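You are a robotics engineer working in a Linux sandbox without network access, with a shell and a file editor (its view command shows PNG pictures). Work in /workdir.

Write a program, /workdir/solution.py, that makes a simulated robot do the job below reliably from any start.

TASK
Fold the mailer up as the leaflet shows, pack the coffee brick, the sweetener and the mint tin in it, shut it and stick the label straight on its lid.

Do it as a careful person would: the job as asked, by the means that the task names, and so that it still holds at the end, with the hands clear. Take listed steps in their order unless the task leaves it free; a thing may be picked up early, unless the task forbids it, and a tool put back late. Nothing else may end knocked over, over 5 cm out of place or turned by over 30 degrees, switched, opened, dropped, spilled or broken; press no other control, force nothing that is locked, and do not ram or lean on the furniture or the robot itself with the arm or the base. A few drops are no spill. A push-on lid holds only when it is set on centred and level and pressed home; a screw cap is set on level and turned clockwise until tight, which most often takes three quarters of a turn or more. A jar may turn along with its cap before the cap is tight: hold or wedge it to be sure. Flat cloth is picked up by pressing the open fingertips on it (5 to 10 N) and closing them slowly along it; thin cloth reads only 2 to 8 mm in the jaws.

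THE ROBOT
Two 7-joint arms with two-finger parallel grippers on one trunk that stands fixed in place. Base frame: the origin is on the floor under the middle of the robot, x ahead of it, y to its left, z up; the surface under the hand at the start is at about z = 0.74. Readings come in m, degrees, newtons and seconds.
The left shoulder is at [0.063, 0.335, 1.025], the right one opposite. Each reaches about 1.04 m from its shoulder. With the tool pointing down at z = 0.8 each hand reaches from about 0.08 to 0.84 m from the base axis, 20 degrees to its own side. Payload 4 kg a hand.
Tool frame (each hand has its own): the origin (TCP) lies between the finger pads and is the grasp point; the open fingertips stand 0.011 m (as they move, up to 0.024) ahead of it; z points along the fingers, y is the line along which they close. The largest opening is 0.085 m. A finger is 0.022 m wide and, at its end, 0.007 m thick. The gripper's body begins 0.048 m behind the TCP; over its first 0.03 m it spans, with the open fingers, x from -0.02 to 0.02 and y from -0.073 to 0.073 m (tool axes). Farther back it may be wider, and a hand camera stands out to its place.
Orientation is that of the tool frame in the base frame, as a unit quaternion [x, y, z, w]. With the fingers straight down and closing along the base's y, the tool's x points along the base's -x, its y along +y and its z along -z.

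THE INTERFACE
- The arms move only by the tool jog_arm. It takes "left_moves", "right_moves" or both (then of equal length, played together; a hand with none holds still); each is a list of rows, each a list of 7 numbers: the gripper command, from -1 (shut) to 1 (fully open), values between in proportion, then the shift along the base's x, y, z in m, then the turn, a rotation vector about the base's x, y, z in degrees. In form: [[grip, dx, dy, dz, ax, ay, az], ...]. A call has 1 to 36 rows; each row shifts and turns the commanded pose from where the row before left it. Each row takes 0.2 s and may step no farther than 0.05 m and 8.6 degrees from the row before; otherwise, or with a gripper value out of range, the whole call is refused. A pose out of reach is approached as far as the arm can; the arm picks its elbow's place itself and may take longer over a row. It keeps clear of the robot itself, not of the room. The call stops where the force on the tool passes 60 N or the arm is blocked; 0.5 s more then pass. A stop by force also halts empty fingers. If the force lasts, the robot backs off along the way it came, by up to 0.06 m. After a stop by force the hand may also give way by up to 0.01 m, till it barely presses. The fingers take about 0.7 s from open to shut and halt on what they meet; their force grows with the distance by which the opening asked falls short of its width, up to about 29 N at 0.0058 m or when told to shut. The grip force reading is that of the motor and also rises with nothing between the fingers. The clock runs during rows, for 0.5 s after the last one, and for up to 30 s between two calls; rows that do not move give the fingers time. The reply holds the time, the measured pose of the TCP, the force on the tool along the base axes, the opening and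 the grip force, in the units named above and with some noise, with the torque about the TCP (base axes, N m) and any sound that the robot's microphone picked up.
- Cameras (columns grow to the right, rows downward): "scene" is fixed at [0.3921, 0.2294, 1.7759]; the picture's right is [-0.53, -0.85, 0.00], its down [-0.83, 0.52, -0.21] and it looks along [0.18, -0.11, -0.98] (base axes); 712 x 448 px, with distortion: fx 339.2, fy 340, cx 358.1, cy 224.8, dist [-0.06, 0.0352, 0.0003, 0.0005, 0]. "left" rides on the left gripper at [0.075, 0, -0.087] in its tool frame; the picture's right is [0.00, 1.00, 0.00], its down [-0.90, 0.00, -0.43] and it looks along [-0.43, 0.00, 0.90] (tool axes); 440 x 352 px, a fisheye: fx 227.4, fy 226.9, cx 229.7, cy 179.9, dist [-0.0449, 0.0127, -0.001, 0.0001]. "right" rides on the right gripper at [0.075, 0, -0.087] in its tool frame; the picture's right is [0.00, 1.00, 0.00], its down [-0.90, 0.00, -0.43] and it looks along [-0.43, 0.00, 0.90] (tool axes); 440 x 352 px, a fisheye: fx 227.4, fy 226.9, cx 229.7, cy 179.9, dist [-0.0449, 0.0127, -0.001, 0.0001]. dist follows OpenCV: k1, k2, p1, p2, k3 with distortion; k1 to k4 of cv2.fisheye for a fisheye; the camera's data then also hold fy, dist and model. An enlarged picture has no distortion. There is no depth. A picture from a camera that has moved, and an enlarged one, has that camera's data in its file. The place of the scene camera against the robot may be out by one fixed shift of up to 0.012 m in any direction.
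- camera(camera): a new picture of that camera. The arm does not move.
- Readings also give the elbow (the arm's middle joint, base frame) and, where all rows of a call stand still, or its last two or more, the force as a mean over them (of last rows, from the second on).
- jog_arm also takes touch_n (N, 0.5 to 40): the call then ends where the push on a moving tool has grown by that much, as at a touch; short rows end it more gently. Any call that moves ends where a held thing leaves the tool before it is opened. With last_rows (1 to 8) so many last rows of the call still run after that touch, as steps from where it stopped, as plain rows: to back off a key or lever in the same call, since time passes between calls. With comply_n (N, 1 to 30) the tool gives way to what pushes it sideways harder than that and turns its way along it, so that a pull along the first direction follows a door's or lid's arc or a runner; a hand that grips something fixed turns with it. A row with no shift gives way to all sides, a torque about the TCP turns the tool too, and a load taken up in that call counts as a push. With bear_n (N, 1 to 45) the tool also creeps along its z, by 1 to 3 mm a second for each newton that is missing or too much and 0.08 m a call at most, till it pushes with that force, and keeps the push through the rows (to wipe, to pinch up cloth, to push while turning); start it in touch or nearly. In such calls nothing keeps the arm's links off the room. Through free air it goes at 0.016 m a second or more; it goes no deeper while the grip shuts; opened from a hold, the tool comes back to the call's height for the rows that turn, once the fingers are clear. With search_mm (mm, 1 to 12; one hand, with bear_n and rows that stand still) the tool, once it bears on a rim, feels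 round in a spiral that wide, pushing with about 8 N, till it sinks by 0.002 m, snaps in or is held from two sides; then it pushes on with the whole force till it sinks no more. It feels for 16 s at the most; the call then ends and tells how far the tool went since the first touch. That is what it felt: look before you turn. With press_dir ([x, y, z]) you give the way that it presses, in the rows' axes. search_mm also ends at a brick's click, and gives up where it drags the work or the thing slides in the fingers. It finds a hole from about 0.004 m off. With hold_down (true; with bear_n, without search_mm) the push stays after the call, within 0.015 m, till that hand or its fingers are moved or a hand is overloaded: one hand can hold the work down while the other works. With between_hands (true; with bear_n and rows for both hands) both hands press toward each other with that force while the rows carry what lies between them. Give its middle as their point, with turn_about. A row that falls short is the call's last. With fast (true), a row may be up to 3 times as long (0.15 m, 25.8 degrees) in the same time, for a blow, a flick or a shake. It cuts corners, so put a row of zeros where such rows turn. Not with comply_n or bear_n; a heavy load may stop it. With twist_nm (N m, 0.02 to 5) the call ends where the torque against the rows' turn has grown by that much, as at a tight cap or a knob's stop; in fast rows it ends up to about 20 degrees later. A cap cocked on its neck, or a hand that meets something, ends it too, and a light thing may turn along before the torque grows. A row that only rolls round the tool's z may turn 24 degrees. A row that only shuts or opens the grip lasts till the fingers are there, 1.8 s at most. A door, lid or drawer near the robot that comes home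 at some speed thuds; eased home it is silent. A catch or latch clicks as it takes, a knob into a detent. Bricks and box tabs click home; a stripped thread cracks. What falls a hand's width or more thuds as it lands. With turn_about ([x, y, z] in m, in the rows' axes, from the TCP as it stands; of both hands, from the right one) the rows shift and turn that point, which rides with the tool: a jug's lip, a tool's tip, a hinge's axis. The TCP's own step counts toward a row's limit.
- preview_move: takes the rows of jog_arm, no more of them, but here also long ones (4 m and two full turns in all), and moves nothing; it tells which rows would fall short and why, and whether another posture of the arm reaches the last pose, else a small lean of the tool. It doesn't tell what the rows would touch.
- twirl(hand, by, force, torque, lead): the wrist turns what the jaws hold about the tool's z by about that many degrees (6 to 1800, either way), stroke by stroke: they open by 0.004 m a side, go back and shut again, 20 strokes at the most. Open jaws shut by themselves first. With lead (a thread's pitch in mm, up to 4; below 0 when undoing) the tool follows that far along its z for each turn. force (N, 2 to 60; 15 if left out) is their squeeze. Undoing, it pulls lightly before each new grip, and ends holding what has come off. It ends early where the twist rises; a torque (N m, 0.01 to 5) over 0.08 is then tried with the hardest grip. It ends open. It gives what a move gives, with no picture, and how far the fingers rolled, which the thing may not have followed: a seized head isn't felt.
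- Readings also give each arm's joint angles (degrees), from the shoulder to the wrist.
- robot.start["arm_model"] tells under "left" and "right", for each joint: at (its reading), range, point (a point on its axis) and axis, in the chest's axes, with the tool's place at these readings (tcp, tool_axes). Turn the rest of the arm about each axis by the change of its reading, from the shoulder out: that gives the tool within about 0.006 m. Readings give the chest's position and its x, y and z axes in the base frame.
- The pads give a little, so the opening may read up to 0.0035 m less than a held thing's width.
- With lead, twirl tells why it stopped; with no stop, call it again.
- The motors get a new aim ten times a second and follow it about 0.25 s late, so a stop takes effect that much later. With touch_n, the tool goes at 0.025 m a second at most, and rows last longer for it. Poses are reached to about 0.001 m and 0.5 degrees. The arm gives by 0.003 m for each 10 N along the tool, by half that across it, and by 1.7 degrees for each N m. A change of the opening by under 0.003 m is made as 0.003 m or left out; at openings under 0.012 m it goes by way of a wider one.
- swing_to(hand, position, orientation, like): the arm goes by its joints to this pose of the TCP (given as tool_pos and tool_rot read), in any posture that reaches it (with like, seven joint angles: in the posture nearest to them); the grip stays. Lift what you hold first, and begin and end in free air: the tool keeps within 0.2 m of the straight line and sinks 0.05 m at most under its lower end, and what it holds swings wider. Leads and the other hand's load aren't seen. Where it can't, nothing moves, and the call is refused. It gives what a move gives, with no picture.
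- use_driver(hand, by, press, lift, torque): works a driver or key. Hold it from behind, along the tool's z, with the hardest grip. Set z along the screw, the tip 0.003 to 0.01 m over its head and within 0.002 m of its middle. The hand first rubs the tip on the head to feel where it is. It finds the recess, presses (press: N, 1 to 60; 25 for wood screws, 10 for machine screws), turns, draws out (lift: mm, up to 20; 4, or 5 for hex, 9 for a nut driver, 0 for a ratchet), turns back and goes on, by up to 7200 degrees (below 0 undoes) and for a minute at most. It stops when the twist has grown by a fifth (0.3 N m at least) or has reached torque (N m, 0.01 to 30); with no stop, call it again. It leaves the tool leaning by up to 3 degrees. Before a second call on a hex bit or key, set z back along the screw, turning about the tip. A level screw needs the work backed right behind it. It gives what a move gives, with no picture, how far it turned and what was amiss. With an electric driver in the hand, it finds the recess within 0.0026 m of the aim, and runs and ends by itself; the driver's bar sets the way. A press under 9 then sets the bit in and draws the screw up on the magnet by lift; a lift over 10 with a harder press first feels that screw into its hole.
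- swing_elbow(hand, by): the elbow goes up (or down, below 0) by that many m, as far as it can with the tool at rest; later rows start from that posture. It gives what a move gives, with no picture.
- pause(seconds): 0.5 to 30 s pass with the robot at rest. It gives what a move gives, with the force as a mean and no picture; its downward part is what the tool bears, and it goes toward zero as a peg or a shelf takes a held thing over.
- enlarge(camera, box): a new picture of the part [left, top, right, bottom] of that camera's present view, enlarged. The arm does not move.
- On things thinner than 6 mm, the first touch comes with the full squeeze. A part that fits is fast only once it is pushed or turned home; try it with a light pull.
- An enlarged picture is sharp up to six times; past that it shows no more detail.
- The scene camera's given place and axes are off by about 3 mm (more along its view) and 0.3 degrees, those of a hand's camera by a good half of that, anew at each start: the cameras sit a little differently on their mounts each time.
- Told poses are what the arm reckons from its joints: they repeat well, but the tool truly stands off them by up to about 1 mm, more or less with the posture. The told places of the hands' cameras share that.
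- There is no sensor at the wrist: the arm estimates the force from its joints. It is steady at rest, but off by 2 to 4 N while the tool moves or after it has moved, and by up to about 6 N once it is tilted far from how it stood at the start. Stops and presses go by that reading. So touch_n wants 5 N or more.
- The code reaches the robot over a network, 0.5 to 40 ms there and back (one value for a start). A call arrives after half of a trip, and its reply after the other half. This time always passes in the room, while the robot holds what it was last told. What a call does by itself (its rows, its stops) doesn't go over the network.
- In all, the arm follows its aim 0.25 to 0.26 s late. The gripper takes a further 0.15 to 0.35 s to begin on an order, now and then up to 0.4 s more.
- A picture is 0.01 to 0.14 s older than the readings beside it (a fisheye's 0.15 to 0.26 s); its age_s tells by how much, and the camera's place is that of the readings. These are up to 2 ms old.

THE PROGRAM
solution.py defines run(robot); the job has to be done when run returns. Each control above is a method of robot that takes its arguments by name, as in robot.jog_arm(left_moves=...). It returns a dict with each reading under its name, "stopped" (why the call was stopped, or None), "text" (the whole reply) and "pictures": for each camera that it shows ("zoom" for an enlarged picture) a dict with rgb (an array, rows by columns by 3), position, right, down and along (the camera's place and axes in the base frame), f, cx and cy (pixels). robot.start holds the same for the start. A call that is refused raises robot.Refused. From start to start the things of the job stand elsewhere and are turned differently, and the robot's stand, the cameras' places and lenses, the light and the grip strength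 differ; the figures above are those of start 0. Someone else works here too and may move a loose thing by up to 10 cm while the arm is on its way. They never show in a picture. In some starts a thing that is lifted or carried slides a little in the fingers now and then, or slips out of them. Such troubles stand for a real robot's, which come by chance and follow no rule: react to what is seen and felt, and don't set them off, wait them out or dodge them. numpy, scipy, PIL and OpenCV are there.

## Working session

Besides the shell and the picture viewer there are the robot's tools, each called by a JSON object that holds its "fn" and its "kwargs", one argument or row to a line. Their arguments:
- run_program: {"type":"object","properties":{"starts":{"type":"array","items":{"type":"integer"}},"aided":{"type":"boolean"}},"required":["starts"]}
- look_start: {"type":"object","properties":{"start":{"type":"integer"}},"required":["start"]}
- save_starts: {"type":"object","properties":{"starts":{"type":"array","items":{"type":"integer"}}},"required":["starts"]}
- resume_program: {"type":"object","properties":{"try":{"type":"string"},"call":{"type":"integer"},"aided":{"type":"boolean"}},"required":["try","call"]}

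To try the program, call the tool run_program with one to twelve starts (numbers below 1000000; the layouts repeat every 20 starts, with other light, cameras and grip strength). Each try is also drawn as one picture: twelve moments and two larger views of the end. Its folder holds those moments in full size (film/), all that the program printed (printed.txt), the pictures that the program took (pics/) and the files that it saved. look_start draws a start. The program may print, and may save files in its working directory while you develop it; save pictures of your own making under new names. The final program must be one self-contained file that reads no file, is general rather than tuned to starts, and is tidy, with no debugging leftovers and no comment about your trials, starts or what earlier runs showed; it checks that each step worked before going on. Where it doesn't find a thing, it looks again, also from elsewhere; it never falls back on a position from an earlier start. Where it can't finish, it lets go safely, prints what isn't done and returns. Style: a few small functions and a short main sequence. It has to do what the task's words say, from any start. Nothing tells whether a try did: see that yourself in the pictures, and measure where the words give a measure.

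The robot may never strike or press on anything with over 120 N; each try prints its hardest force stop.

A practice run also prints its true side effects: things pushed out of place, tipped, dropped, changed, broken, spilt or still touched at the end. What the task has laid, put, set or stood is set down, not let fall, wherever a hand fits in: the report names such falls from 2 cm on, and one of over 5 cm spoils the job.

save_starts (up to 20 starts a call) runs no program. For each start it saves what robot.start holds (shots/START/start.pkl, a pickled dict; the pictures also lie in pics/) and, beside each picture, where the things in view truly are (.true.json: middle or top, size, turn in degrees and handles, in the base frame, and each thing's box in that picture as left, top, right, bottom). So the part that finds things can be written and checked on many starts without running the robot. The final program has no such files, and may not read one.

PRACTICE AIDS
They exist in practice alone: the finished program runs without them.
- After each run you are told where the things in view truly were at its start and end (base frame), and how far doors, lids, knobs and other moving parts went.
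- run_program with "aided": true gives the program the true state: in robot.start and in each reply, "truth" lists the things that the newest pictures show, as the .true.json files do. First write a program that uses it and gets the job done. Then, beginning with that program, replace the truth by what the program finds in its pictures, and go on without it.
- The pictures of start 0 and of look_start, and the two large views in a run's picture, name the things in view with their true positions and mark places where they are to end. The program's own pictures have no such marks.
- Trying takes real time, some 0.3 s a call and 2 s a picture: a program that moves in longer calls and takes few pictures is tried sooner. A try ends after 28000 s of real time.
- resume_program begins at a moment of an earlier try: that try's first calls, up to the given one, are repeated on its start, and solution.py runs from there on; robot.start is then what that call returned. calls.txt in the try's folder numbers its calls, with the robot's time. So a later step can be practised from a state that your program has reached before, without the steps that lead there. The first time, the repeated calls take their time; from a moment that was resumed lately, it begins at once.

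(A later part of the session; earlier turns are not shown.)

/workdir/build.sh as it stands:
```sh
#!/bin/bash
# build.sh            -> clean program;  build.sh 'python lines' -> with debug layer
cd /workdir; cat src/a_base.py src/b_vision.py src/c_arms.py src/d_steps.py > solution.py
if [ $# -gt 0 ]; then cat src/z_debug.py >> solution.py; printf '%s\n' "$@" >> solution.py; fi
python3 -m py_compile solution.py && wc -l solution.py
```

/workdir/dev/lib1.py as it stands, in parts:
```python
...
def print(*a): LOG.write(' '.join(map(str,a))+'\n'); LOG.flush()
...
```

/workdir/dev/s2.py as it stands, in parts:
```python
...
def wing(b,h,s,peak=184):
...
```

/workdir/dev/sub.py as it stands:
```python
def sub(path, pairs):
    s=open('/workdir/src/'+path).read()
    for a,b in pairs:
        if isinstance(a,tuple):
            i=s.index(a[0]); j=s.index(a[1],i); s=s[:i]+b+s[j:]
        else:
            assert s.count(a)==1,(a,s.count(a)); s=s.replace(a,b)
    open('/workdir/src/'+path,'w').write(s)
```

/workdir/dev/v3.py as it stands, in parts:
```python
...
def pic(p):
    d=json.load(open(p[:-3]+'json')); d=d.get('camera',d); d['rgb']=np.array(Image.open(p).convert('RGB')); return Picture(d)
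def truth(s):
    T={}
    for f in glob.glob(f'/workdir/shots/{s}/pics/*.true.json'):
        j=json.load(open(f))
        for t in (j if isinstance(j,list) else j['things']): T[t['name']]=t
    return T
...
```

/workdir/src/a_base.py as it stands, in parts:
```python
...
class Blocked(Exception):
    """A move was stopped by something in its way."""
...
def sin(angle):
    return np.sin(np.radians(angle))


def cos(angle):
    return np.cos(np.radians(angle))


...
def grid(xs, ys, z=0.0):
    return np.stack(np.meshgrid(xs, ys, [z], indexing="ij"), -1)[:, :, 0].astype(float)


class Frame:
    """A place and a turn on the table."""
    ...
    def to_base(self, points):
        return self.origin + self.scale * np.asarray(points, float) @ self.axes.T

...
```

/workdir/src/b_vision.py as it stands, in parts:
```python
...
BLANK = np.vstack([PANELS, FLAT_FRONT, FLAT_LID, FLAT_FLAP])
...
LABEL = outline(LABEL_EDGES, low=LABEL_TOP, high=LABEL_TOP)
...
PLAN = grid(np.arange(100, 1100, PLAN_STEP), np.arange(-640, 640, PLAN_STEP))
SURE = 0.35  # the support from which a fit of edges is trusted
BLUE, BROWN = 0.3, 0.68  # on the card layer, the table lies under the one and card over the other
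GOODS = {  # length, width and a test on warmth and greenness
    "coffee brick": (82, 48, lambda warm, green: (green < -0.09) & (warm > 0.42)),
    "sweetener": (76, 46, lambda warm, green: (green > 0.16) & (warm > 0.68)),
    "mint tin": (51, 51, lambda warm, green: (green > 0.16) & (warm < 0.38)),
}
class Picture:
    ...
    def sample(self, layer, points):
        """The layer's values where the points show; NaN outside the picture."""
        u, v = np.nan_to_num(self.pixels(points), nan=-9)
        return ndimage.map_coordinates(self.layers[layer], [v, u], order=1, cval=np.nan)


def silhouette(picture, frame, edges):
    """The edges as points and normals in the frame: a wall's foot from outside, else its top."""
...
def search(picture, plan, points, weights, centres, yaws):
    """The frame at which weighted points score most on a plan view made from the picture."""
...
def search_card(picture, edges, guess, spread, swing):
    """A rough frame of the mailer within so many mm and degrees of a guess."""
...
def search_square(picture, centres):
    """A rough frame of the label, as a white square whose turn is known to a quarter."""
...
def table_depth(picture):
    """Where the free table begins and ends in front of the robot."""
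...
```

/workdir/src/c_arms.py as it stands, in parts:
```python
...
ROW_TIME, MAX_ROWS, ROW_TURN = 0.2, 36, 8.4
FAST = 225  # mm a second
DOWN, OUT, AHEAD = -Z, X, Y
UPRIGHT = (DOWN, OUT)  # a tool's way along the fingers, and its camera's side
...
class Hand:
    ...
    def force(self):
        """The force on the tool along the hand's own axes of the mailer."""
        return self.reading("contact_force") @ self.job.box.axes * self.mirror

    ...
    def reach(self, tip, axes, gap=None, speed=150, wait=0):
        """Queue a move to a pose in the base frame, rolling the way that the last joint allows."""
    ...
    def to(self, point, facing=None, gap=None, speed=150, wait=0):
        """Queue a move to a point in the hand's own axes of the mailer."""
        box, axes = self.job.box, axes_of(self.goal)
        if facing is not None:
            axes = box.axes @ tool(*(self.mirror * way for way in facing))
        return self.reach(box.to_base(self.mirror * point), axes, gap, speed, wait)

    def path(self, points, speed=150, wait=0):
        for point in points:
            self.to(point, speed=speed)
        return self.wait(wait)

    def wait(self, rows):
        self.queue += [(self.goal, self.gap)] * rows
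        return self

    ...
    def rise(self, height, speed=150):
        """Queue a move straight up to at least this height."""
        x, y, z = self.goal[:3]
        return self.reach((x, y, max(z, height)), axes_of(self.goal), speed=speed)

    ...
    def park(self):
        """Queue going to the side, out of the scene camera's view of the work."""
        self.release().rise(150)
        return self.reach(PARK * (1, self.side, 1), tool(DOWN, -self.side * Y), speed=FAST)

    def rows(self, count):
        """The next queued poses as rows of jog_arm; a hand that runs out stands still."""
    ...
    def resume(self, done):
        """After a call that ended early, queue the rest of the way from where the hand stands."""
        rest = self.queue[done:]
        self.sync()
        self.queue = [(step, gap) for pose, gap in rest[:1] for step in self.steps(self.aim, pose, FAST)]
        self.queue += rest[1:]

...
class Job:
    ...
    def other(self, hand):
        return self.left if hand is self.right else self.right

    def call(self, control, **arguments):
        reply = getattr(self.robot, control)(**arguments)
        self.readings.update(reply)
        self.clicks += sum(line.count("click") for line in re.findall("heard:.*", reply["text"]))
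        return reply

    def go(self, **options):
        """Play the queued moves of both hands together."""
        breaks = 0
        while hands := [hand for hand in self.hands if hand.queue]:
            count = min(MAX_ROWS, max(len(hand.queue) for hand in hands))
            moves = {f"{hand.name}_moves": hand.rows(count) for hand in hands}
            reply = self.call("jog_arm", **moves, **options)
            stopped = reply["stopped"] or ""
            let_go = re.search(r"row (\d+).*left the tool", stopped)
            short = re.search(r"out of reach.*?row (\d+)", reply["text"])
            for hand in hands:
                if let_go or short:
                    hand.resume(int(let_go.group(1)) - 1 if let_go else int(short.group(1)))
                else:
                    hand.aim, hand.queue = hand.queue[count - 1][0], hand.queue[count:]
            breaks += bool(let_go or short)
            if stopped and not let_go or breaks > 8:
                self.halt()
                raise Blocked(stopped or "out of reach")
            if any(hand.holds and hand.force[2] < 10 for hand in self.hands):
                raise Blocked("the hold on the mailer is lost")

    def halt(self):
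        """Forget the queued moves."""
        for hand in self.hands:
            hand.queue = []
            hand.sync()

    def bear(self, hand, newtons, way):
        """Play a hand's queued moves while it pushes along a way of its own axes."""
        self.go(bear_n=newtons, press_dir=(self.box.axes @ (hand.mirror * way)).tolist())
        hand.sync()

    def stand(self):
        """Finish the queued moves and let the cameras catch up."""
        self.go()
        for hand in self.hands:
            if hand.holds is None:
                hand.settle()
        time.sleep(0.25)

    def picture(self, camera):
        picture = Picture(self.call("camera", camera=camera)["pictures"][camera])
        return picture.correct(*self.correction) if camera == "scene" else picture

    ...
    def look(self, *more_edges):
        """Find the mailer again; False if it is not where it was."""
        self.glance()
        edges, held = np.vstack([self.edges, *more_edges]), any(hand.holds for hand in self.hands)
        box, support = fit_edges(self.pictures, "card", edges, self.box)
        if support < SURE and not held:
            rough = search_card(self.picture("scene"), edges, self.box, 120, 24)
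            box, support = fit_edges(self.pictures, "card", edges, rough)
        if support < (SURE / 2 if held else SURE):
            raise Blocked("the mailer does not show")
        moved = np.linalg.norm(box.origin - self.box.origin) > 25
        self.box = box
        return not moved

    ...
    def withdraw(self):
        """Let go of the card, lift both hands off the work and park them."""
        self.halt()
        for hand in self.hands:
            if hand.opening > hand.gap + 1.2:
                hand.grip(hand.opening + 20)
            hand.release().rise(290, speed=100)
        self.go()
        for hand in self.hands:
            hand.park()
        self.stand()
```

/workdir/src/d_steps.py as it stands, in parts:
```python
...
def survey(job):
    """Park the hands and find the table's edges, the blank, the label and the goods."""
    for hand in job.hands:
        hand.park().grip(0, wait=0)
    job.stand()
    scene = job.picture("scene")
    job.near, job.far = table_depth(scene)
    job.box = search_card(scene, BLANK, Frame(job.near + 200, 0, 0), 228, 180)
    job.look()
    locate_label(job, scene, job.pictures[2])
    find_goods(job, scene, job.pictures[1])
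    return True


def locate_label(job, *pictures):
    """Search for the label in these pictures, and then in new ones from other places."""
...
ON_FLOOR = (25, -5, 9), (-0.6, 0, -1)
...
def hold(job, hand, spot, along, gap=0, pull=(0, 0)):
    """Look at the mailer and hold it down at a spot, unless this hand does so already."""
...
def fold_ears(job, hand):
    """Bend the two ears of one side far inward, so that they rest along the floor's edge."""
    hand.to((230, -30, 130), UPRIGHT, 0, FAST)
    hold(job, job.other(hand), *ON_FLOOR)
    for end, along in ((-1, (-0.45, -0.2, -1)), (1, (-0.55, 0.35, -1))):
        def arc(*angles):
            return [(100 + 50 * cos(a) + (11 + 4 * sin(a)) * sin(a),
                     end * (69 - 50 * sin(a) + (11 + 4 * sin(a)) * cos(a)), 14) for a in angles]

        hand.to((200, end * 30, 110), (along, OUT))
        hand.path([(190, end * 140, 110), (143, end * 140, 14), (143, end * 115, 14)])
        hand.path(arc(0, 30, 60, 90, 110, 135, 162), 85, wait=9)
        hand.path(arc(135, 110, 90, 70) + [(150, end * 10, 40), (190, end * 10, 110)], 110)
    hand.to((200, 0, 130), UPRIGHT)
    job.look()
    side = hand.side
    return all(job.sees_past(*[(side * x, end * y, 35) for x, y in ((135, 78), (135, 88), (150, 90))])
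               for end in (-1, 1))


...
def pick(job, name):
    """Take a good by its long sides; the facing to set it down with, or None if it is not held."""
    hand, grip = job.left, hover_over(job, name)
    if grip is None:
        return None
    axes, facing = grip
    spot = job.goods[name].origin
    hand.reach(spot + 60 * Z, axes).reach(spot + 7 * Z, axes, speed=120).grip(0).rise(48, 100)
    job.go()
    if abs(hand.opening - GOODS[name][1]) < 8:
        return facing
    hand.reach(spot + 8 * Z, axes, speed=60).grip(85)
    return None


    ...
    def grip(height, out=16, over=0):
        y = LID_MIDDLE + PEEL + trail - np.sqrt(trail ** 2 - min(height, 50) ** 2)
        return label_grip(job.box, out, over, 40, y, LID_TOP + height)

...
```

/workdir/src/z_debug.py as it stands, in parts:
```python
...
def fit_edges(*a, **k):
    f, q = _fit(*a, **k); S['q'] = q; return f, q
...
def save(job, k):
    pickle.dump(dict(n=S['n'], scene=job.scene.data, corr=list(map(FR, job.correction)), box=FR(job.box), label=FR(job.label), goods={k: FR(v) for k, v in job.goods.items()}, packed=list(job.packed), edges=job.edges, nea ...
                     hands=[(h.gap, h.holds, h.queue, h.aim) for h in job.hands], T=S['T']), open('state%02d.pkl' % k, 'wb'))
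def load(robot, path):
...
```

View /tmp/a.png

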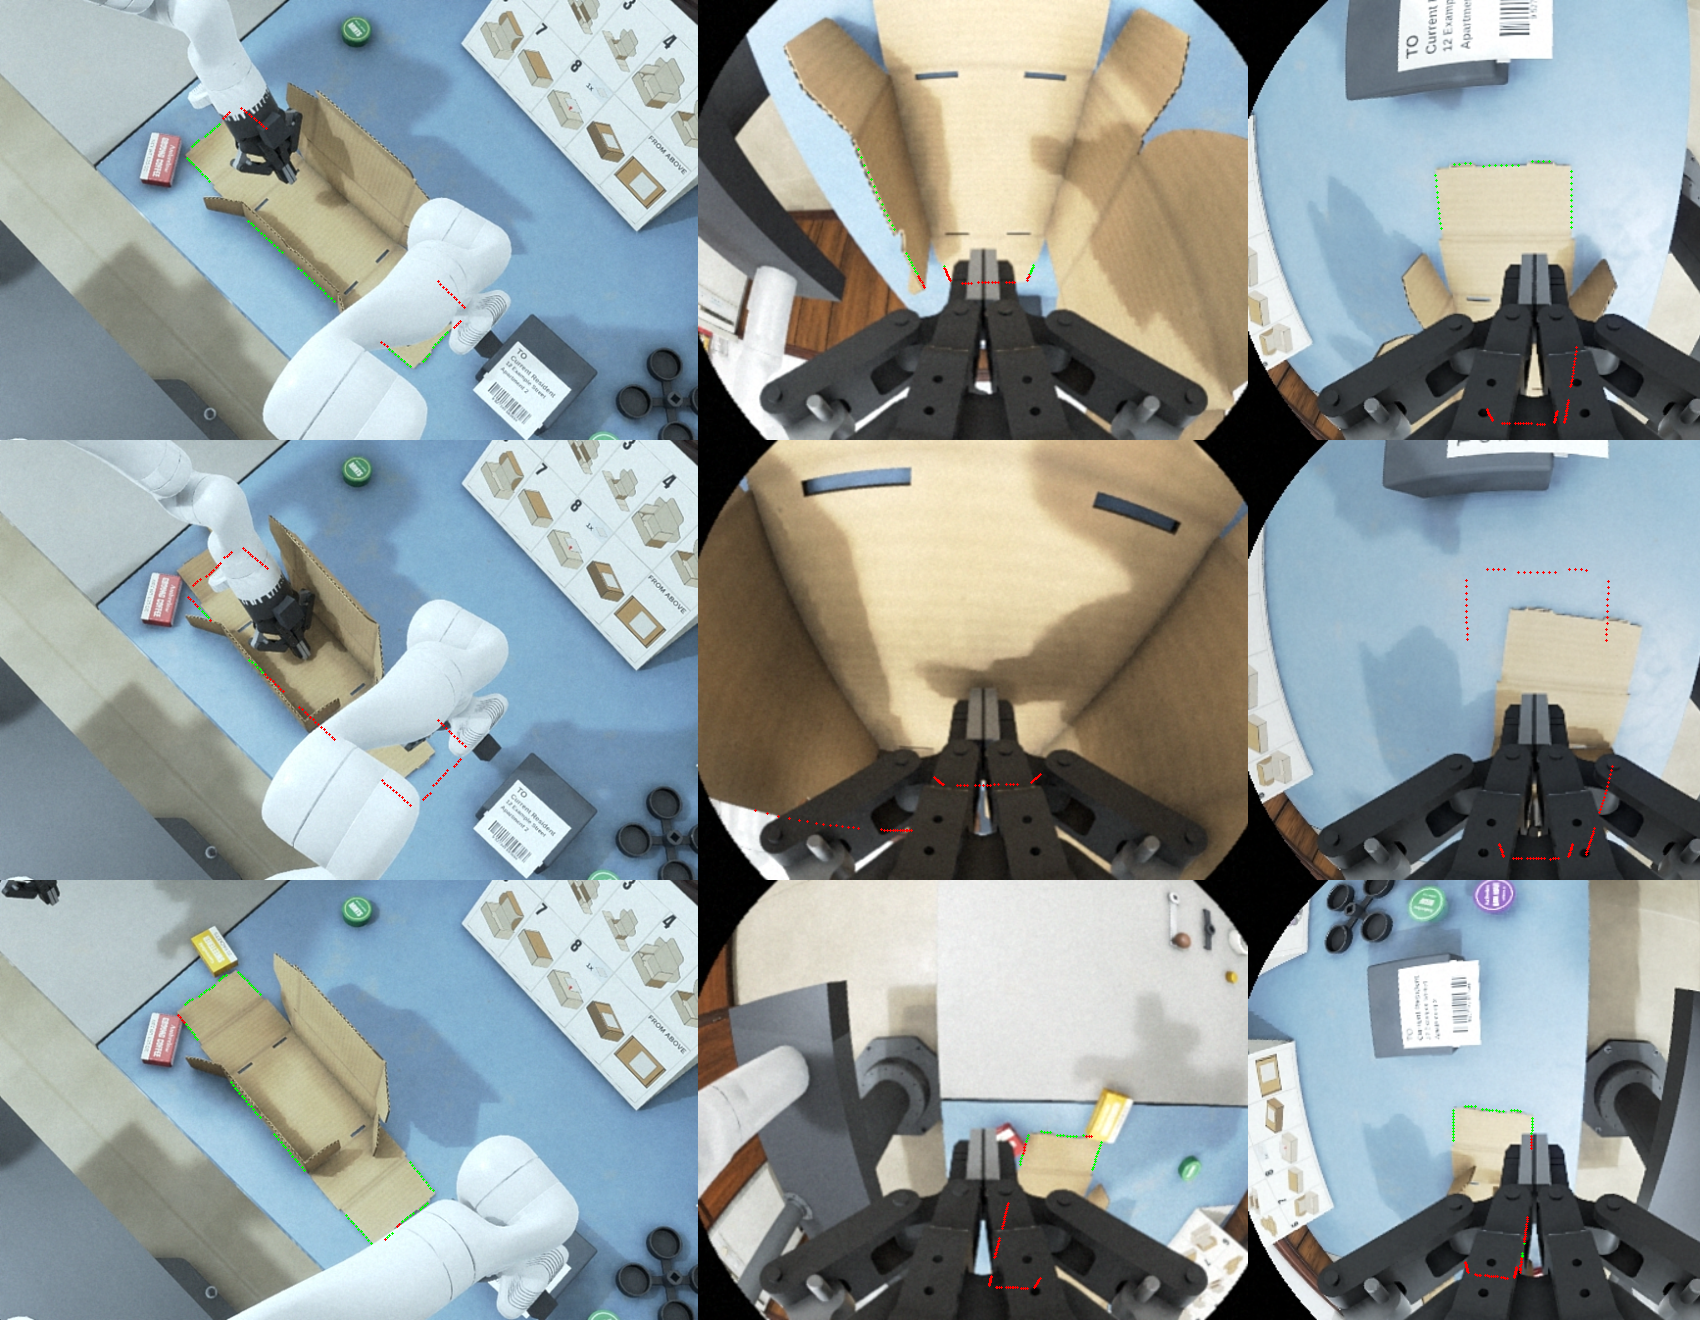

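```bash
cd /workdir; sed -n '/== 21 /,/== 22/p' runs/085_start33/log.txt | grep -v 'sees True' | cut -c1-170 | head -60; cat runs/085_start57/log.txt | cut -c1-150; ls runs/085_start57/pics | head -30 | tr '\n' ' '; cat dev/v3.py
```

```text
== 21 pack mint tin #216 t=509
    . #217 t=513 l 280,-41,151 e-0,-1,1 F-0,-1,0 o80.4 j30,19,27,113,-11,51,-89 | r 370,-81,271 e-1,1,1 F-1,0,0 o0.0 j-62,16,-66,100,15,74,-98
   MOVED coffee brick 475,27,754 -> 475,45,754 178.0 0
   MOVED sweetener 622,334,750 -> 475,-18,753 2.0 0
  look25 #220 t=513 472,-7,-88 err 1.3,-1.2,0.6 q=1.79 liw=85 low=90 lwt=94 tf=22
  good mint tin 609,255 err 1.0,-0.3,82.0
    . #223 t=515 l 259,143,130 e1,-0,-0 F2,-2,0 o80.4 j21,42,24,76,-17,66,-86
  good mint tin 606,255 err -2.0,-0.3,37.0
    . #225 t=520 l 258,140,49 e-0,-0,1 F1,-0,-2 o0.0 j20,47,22,82,-20,54,-84
  FAILED
    . #226 t=523 l 259,141,291 e1,0,1 F1,-1,-2 o85.2 j20,35,26,58,-15,90,-90 | r 370,-82,290 e0,-0,-0 F-0,1,-1 o0.0 j-62,14,-66,98,13,77,-96
    . #227 t=525 l 389,-61,271 e-0,0,1 F1,1,-1 o85.2 j18,6,30,103,-3,72,-78 | r 371,-82,270 e1,-0,-0 F0,1,0 o0.0 j-61,15,-65,101,14,73,-97
   MOVED mint tin 608,255,750 -> 571,252,765 -88.0 87
  look26 #230 t=525 473,-7,-88 err 1.6,-1.0,0.6 q=2.11 rwt=82
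== 21 pack mint tin #230 t=525
    . #231 t=528 l 280,-40,151 e-0,-0,1 F1,1,0 o80.4 j27,18,23,112,-9,51,-91 | r 371,-83,270 e0,0,-0 F0,0,0 o0.0 j-61,15,-65,101,14,73,-98
  look27 #234 t=528 472,-7,-88 err 1.3,-1.1,0.6 q=1.54 liw=85 low=90 lwt=94 tf=22
  good mint tin 583,247 err 12.4,-4.9,2.8
    . #237 t=530 l 252,119,131 e1,1,1 F1,-1,0 o80.4 j21,39,21,82,-14,63,-89
  good mint tin 566,248 err -4.6,-3.9,-2.0
    . #239 t=536 l 252,101,49 e-0,0,1 F1,-1,-0 o20.8 j21,43,19,91,-17,49,-87
  FAILED
    . #240 t=539 l 252,100,291 e-0,-1,1 F-0,1,-1 o84.8 j22,29,24,68,-11,85,-92 | r 371,-82,290 e0,0,-0 F-1,0,-0 o0.0 j-63,14,-67,98,14,76,-97
    . #241 t=541 l 389,-62,270 e-0,-0,0 F1,2,-0 o84.8 j16,6,27,103,-3,72,-78 | r 370,-83,270 e-1,-0,0 F-0,1,-0 o0.0 j-62,16,-66,101,14,73,-98
   MOVED mint tin 571,252,765 -> 513,249,750 -80.0 0
  look28 #244 t=541 473,-7,-89 err 1.7,-0.9,0.3 q=2.29 rwt=82
== 21 pack mint tin #244 t=541
    . #245 t=544 l 280,-39,151 e-0,1,1 F2,-3,0 o80.0 j25,18,21,112,-8,51,-92 | r 371,-81,270 e-0,-0,0 F-0,0,-0 o0.0 j-62,16,-66,101,14,73,-98
  look29 #248 t=544 472,-7,-89 err 1.4,-1.1,0.5 q=1.89 liw=85 low=90 lwt=94 tf=22
  good mint tin 513,248 err 0.0,-1.3,-10.0
    . #251 t=546 l 254,47,130 e0,0,0 F-0,-1,-0 o80.0 j23,30,19,97,-12,54,-91
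  good mint tin 511,249 err -2.2,-0.0,-55.0
    . #253 t=550 l 255,45,48 e-0,-0,0 F3,-1,-1 o50.4 j22,38,17,103,-16,42,-88
    . #254 t=551 l 265,-0,50 e-0,-0,2 F0,-0,-1 o50.4 j22,33,17,112,-16,37,-86
    . #255 t=554 l -66,-5,76 e-1,-1,1 F2,-1,-1 o50.4 j54,47,19,75,-16,60,-125
    . #256 t=556 l -65,-4,26 e0,-0,1 F2,-0,0 o50.4 j54,51,18,78,-17,54,-124
    . #257 t=557 l -48,-4,11 e-1,0,2 F1,-0,-1 o50.4 j53,51,18,81,-18,50,-122
    . #258 t=560 l -48,-40,131 e-1,-1,1 F2,0,-2 o56.0 j58,39,20,81,-14,63,-126
== 22 place_for_lid  #258 t=560
== 0 survey  #0 t=0
    . #1 t=10 l 380,400,270 e0,0,-0 F1,1,-1 o0.0 j2,6,13,103,-2,71,-80 | r 379,401,269 e-1,1,-1 F-0,-1,-0 o0.0 j9,6,20,103,-2,71,-79
  look1 #5 t=10 582,93,-94 err -3.5,-7.3,0.2 q=0.60 
    . #6 t=17 r 588,-242,269 e-2,2,-1 F-0,0,-1 o0.0 j-2,-3,29,112,1,71,-60
    . #9 t=20 r 423,5,239 e-0,0,-1 F-0,-1,0 o0.0 j13,29,22,78,-11,76,-81
    . #12 t=22 r 254,-167,270 e-0,-0,-0 F-0,-1,0 o0.0 j41,12,16,96,-3,73,-114
UNFINISHED the label does not show
000_left.json 000_left.png 000_right.json 000_right.png 000_scene.json 000_scene.png 003_scene.json 003_scene.png 004_zoom.json 004_zoom.png 005_left.json 005_left.png 006_right.json 006_right.png 009_scene.json 009_scene.png 010_right.json 010_right.png 012_scene.json 012_scene.png 013_right.json 013_right.png 015_scene.json 015_scene.png 016_right.json 016_right.png import sys,json,glob,pickle
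for f in ('a_base','b_vision','c_arms','d_steps'): exec(open(f'/workdir/src/{f}.py').read())
from PIL import Image
def pic(p):
    d=json.load(open(p[:-3]+'json')); d=d.get('camera',d); d['rgb']=np.array(Image.open(p).convert('RGB')); return Picture(d)
def truth(s):
    T={}
    for f in glob.glob(f'/workdir/shots/{s}/pics/*.true.json'):
        j=json.load(open(f))
        for t in (j if isinstance(j,list) else j['things']): T[t['name']]=t
    return T
def show(tag,ps,t):
    near,far=table_depth(ps[0]); t0=time.time(); c=grid(np.arange(near,far,8), np.arange(-560, -100, 8))
    f=search_label(ps,c); q=[fit_edges([p],'light',LABEL,search_square(p,c))[1] for p in ps]
    print(tag,f and '%.0f %.0f %.0f'%(f.x-t['centre'][0]*1000,f.y-t['centre'][1]*1000,wrap(f.yaw-t['yaw'])),np.round(q,2),'%.1fs'%((time.time()-t0)/2))
if __name__=='__main__':
  for s in range(20):
    P=pickle.load(open(f'/workdir/shots/{s}/start.pkl','rb'))['pictures']; show(s,[Picture(P['scene']),Picture(P['right'])],truth(s)['label'])
  for s in (3,4,9,13):
    d=f'/workdir/runs/082_start{s}/'; L=pickle.load(open(d+'look01.pkl','rb')); show('run%d'%s,[pic(d+'pics/003_scene.png'),Picture(L['pics'][2])],truth(s)['label'])
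```

```bash
cd /workdir; cat > /tmp/t.py <<'EOF'
exec(open('dev/v3.py').read().split("if __name__")[0])
t=truth(17)['label']; T=Frame(t['centre'][0]*1000,t['centre'][1]*1000,t['yaw'])
ims=[]
for n in ('003_scene','006_right','010_right','013_right'):
    p=pic(f'runs/085_start57/pics/{n}.png'); c=grid(np.arange(384,936,8), np.arange(-560, -100, 8))
    r=search_square(p,c); f,q=fit_edges([p],'light',LABEL,r); f2,q2=fit_edges([p],'light',LABEL,T)
    print(n,np.round([r.x,r.y,r.yaw]),round(q,2),'| from truth',np.round([f2.x,f2.y,f2.yaw]),round(q2,2))
    pts,nn=silhouette(p,T,LABEL); print([np.round(np.nanmedian(p.sample('light',T.to_base(pts+m*nn))),2) for m in (-7,7,25)])
    plan=np.nan_to_num(p.sample('light',PLAN))[40:200,20:180]; ims.append(cv2.resize(np.clip(128+plan*160,0,255).astype(np.uint8),None,fx=2.6,fy=2.6))
a=np.hstack(ims); b=np.hstack([np.array(Image.open(f'runs/085_start57/pics/{n}.png').convert('RGB'))[:352] for n in ('003_scene','006_right','013_right')])
out=np.zeros((416+352,1664,3),np.uint8); out[:416]=a[...,None]; out[416:,:b.shape[1]]=b[:,:1664]; Image.fromarray(out).save('/tmp/a.png')
EOF
python3 /tmp/t.py
```

```text
003_scene [ 484. -310.    4.] 0.5 | from truth [ 484. -308.  -86.] 0.43
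[np.float32(0.55), np.float32(0.04), np.float32(-0.04)]
006_right [ 488. -298.    6.] 0.6 | from truth [ 487. -294.  -86.] 0.63
[np.float32(0.59), np.float32(-0.01), np.float32(0.05)]
010_right [ 490. -296.    6.] 0.47 | from truth [ 489. -294.  -87.] 0.43
[np.float32(0.59), np.float32(-0.03), np.float32(-0.06)]
013_right [ 490. -298.    4.] 0.6 | from truth [ 486. -295.  -86.] 0.6
[np.float32(0.63), np.float32(0.11), np.float32(0.11)]
```

View /tmp/a.png

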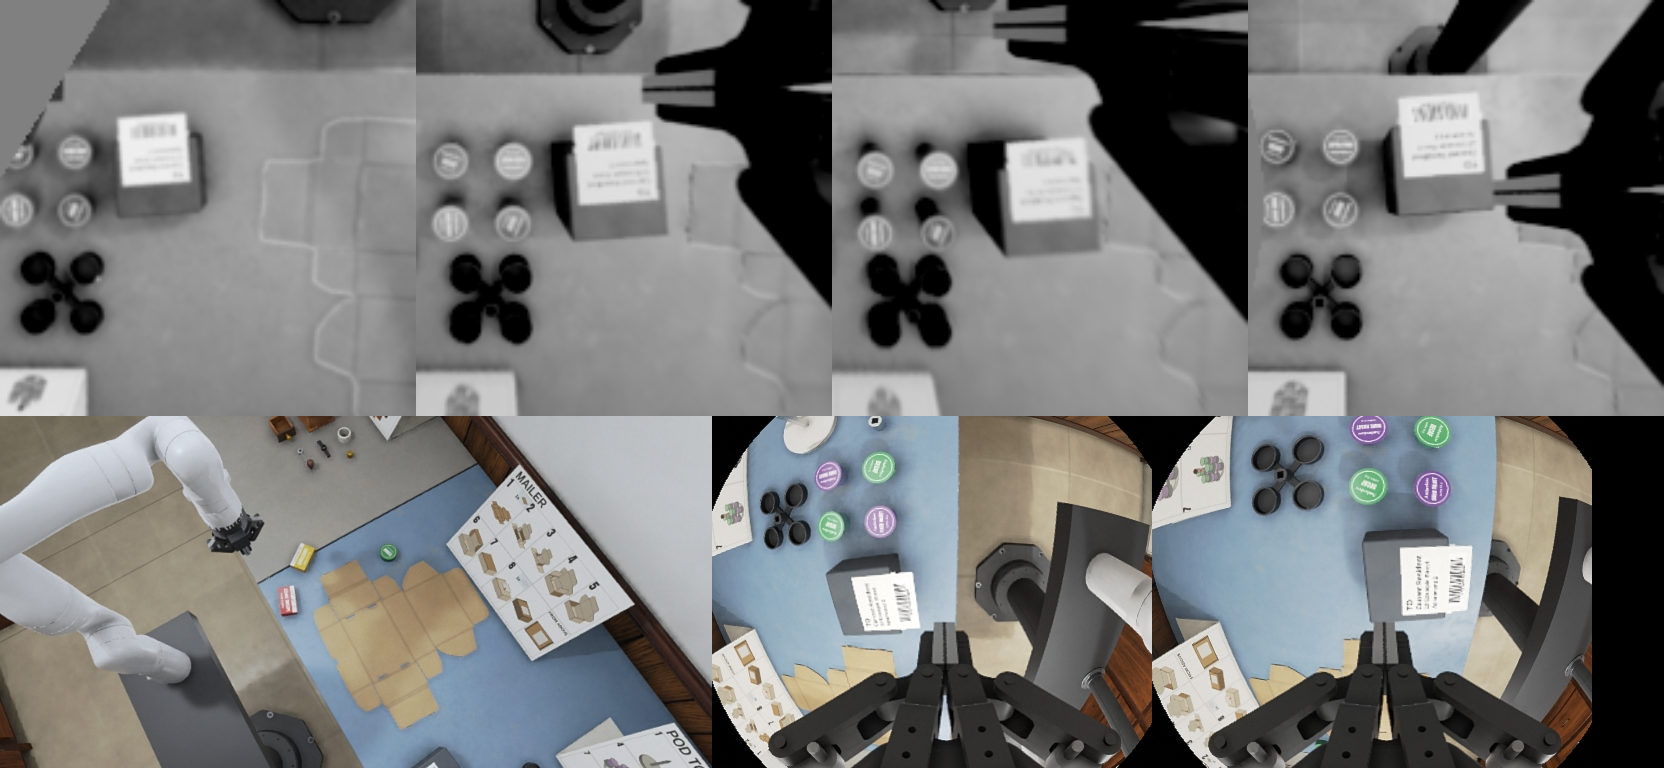

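```bash
cd /workdir; cat > /tmp/t.py <<'EOF'
exec(open('dev/v3.py').read().split("if __name__")[0])
d=pickle.load(open('runs/085_start57/state99.pkl','rb')); print(d['near'],d['far'])
p=pic('runs/085_start57/pics/003_scene.png'); print(table_depth(p))
table = p.sample("card", PLAN) < BLUE
table = ndimage.binary_opening(table, np.ones((3, 3)))
c=np.clip(np.nan_to_num(p.sample('card',PLAN))*200,0,255).astype(np.uint8)
Image.fromarray(cv2.resize(np.hstack([c,table.astype(np.uint8)*255]),None,fx=2,fy=2)).save('/tmp/a.png')
EOF
python3 /tmp/t.py
```

```text
372.0 440.0
(np.float64(372.0), np.float64(440.0))
```

View /tmp/a.png

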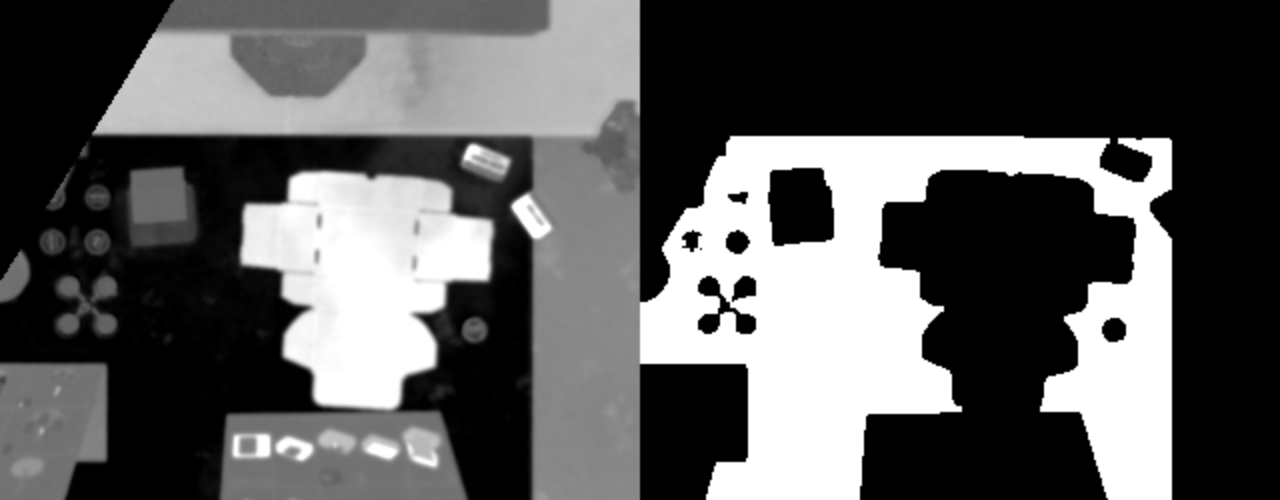

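```bash
cd /workdir; cat > /tmp/e.py <<'EOF'
exec(open('dev/sub.py').read())
sub('c_arms.py',[
(('''    def go(self, **options):''','''    def bear('''),'''    def go(self, **options):
        """Play the queued moves of both hands together, going on after harmless breaks."""
        breaks = 0
        while hands := [hand for hand in self.hands if hand.queue]:
            count = min(MAX_ROWS, max(len(hand.queue) for hand in hands))
            moves = {f"{hand.name}_moves": hand.rows(count) for hand in hands}
            reply = self.call("jog_arm", **moves, **options)
            let_go = re.search(r"row (\\d+).*left the tool", reply["stopped"] or "")
            short = re.search(r"out of reach.*?row (\\d+)", reply["text"])
            breaks += bool(let_go or short)
            if reply["stopped"] and not let_go or breaks > 8:
                for hand in self.hands:
                    hand.resume(len(hand.queue))
                raise Blocked(reply["stopped"] or "out of reach")
            for hand in hands:
                if let_go or short:
                    hand.resume(int(let_go.group(1)) - 1 if let_go else int(short.group(1)))
                else:
                    hand.aim, hand.queue = hand.queue[count - 1][0], hand.queue[count:]
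            for hand in self.hands:
                if hand.holds and hand.force[2] < 10 and not hand.queue:
                    if not (let_go or short):
                        raise Blocked("the hold on the mailer is lost")
                    hand.wait(1).resume(0)

'''),
(('''        if support < SURE and not held:''','''        moved ='''),'''        if support < SURE and not held:
            rough = search_card(self.picture("scene"), edges, self.box, 120, 24)
            box, support = max((box, support), fit_edges(self.pictures, "card", edges, rough),
                               key=lambda fit: fit[1])
        if support < SURE / 2:
            raise Blocked("the mailer does not show")
'''),
(('''        """Let go of the card, lift both''','''        for hand in self.hands:
            hand.park()
        self.stand()'''),'''        """Let go of the card, lift the hands off the work, the holding one last, and park them."""
        order = sorted(self.hands, key=lambda hand: hand.holds is not None)
        for hand in order:
            hand.queue, hand.holds = [], None
        for hand in order:
            if hand.opening > 1.2:
                hand.grip(max(70, hand.opening))
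            hand.rise(290, speed=100)
            self.go()
'''),
])
sub('d_steps.py',[
('''    job.look()
    locate_label(job, scene''','''    job.look()
    job.far = max(job.far, job.box.to_base(BLANK[:, :3])[:, 0].max())
    locate_label(job, scene'''),
(('''    for end, along in ((-1, (-0.45''','''    hand.to((200, 0, 130), UPRIGHT)'''),'''    def facing(end, angle):
        """At the back ear the hand leans away while it passes the lid's wing."""
        away = np.interp(angle, (30, 60, 90, 135), (0, 1, 1, 0))
        return (-0.45, -0.2, -1) if end < 0 else (-0.55 - 0.15 * away, 0.35 + 0.2 * away, -1), OUT

    def sweep(end, angles, speed):
        for angle in angles:
            off = 11 + 4 * sin(angle)
            x, y = 100 + 50 * cos(angle) + off * sin(angle), 69 - 50 * sin(angle) + off * cos(angle)
            hand.to((x, end * y, 14), facing(end, angle), speed=speed)

    hand.to((230, -30, 130), UPRIGHT, 0, FAST)
    hold(job, job.other(hand), *ON_FLOOR)
    for end in (-1, 1):
        hand.to((200, end * 30, 110), facing(end, 0))
        hand.path([(190, end * 140, 110), (143, end * 140, 14), (143, end * 115, 14)])
        sweep(end, (0, 30, 60, 90, 110, 135, 162), 85)
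        hand.wait(9)
        sweep(end, (135, 110, 90, 70), 110)
        hand.path([(150, end * 10, 40), (190, end * 10, 110)], 110)
'''),
('''    hand.to((230, -30, 130), UPRIGHT, 0, FAST)
    hold(job, job.other(hand), *ON_FLOOR)
    def facing''','''    def facing'''),
])
EOF
python3 /tmp/e.py; sed -n '/^def fold_ears/,/^def square/p' src/d_steps.py; grep -n 'halt' src/*.py; python3 dev/dry.py 17 2 18 | head -3
```

```text
def fold_ears(job, hand):
    """Bend the two ears of one side far inward, so that they rest along the floor's edge."""
    def facing(end, angle):
        """At the back ear the hand leans away while it passes the lid's wing."""
        away = np.interp(angle, (30, 60, 90, 135), (0, 1, 1, 0))
        return (-0.45, -0.2, -1) if end < 0 else (-0.55 - 0.15 * away, 0.35 + 0.2 * away, -1), OUT

    def sweep(end, angles, speed):
        for angle in angles:
            off = 11 + 4 * sin(angle)
            x, y = 100 + 50 * cos(angle) + off * sin(angle), 69 - 50 * sin(angle) + off * cos(angle)
            hand.to((x, end * y, 14), facing(end, angle), speed=speed)

    hand.to((230, -30, 130), UPRIGHT, 0, FAST)
    hold(job, job.other(hand), *ON_FLOOR)
    for end in (-1, 1):
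        hand.to((200, end * 30, 110), facing(end, 0))
        hand.path([(190, end * 140, 110), (143, end * 140, 14), (143, end * 115, 14)])
        sweep(end, (0, 30, 60, 90, 110, 135, 162), 85)
        hand.wait(9)
        sweep(end, (135, 110, 90, 70), 110)
        hand.path([(150, end * 10, 40), (190, end * 10, 110)], 110)
    hand.to((200, 0, 130), UPRIGHT)
    job.look()
    side = hand.side
    return all(job.sees_past(*[(side * x, end * y, 35) for x, y in ((135, 78), (135, 88), (150, 90))])
               for end in (-1, 1))


def square_walls(job, hand):
17 497,40(c0) 400,30(c0) 522,90(c18) 522,-15(c0) 510,30(c0) t=505 crease_flap/r:476-722,79 raise_lid/r:425-730,157 crease_back_wall/r:463-730,39 fold_flap/l:466-721,122 take_label/r:364-512,194 lay_label/r:263-309,257 press_label/r:309-466,255
 2 453,-45(c0) 400,-85(c0) 470,-25(c45) 470,-130(c0) 510,30(c0) t=499 fold_flap/l:466-721,122 take_label/r:377-512,215 lay_label/r:263-309,257 press_label/r:309-466,255
18 453,-90(c0) 400,-110(c0) 500,-55(c53) 500,-130(c15) 510,30(c0) t=504 fold_flap/l:466-721,122 take_label/r:458-512,188 lay_label/r:263-309,257 press_label/r:309-466,255
```

```bash
cd /workdir; cat > /tmp/e.py <<'EOF'
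exec(open('dev/sub.py').read())
sub('d_steps.py',[('''    if abs(hand.opening - GOODS[name][1]) < 8:''','''    if 15 < hand.opening < GOODS[name][1] + 8:''')])
EOF
python3 /tmp/e.py; ./build.sh 'LAST=99'
```

```text
1522 solution.py
```

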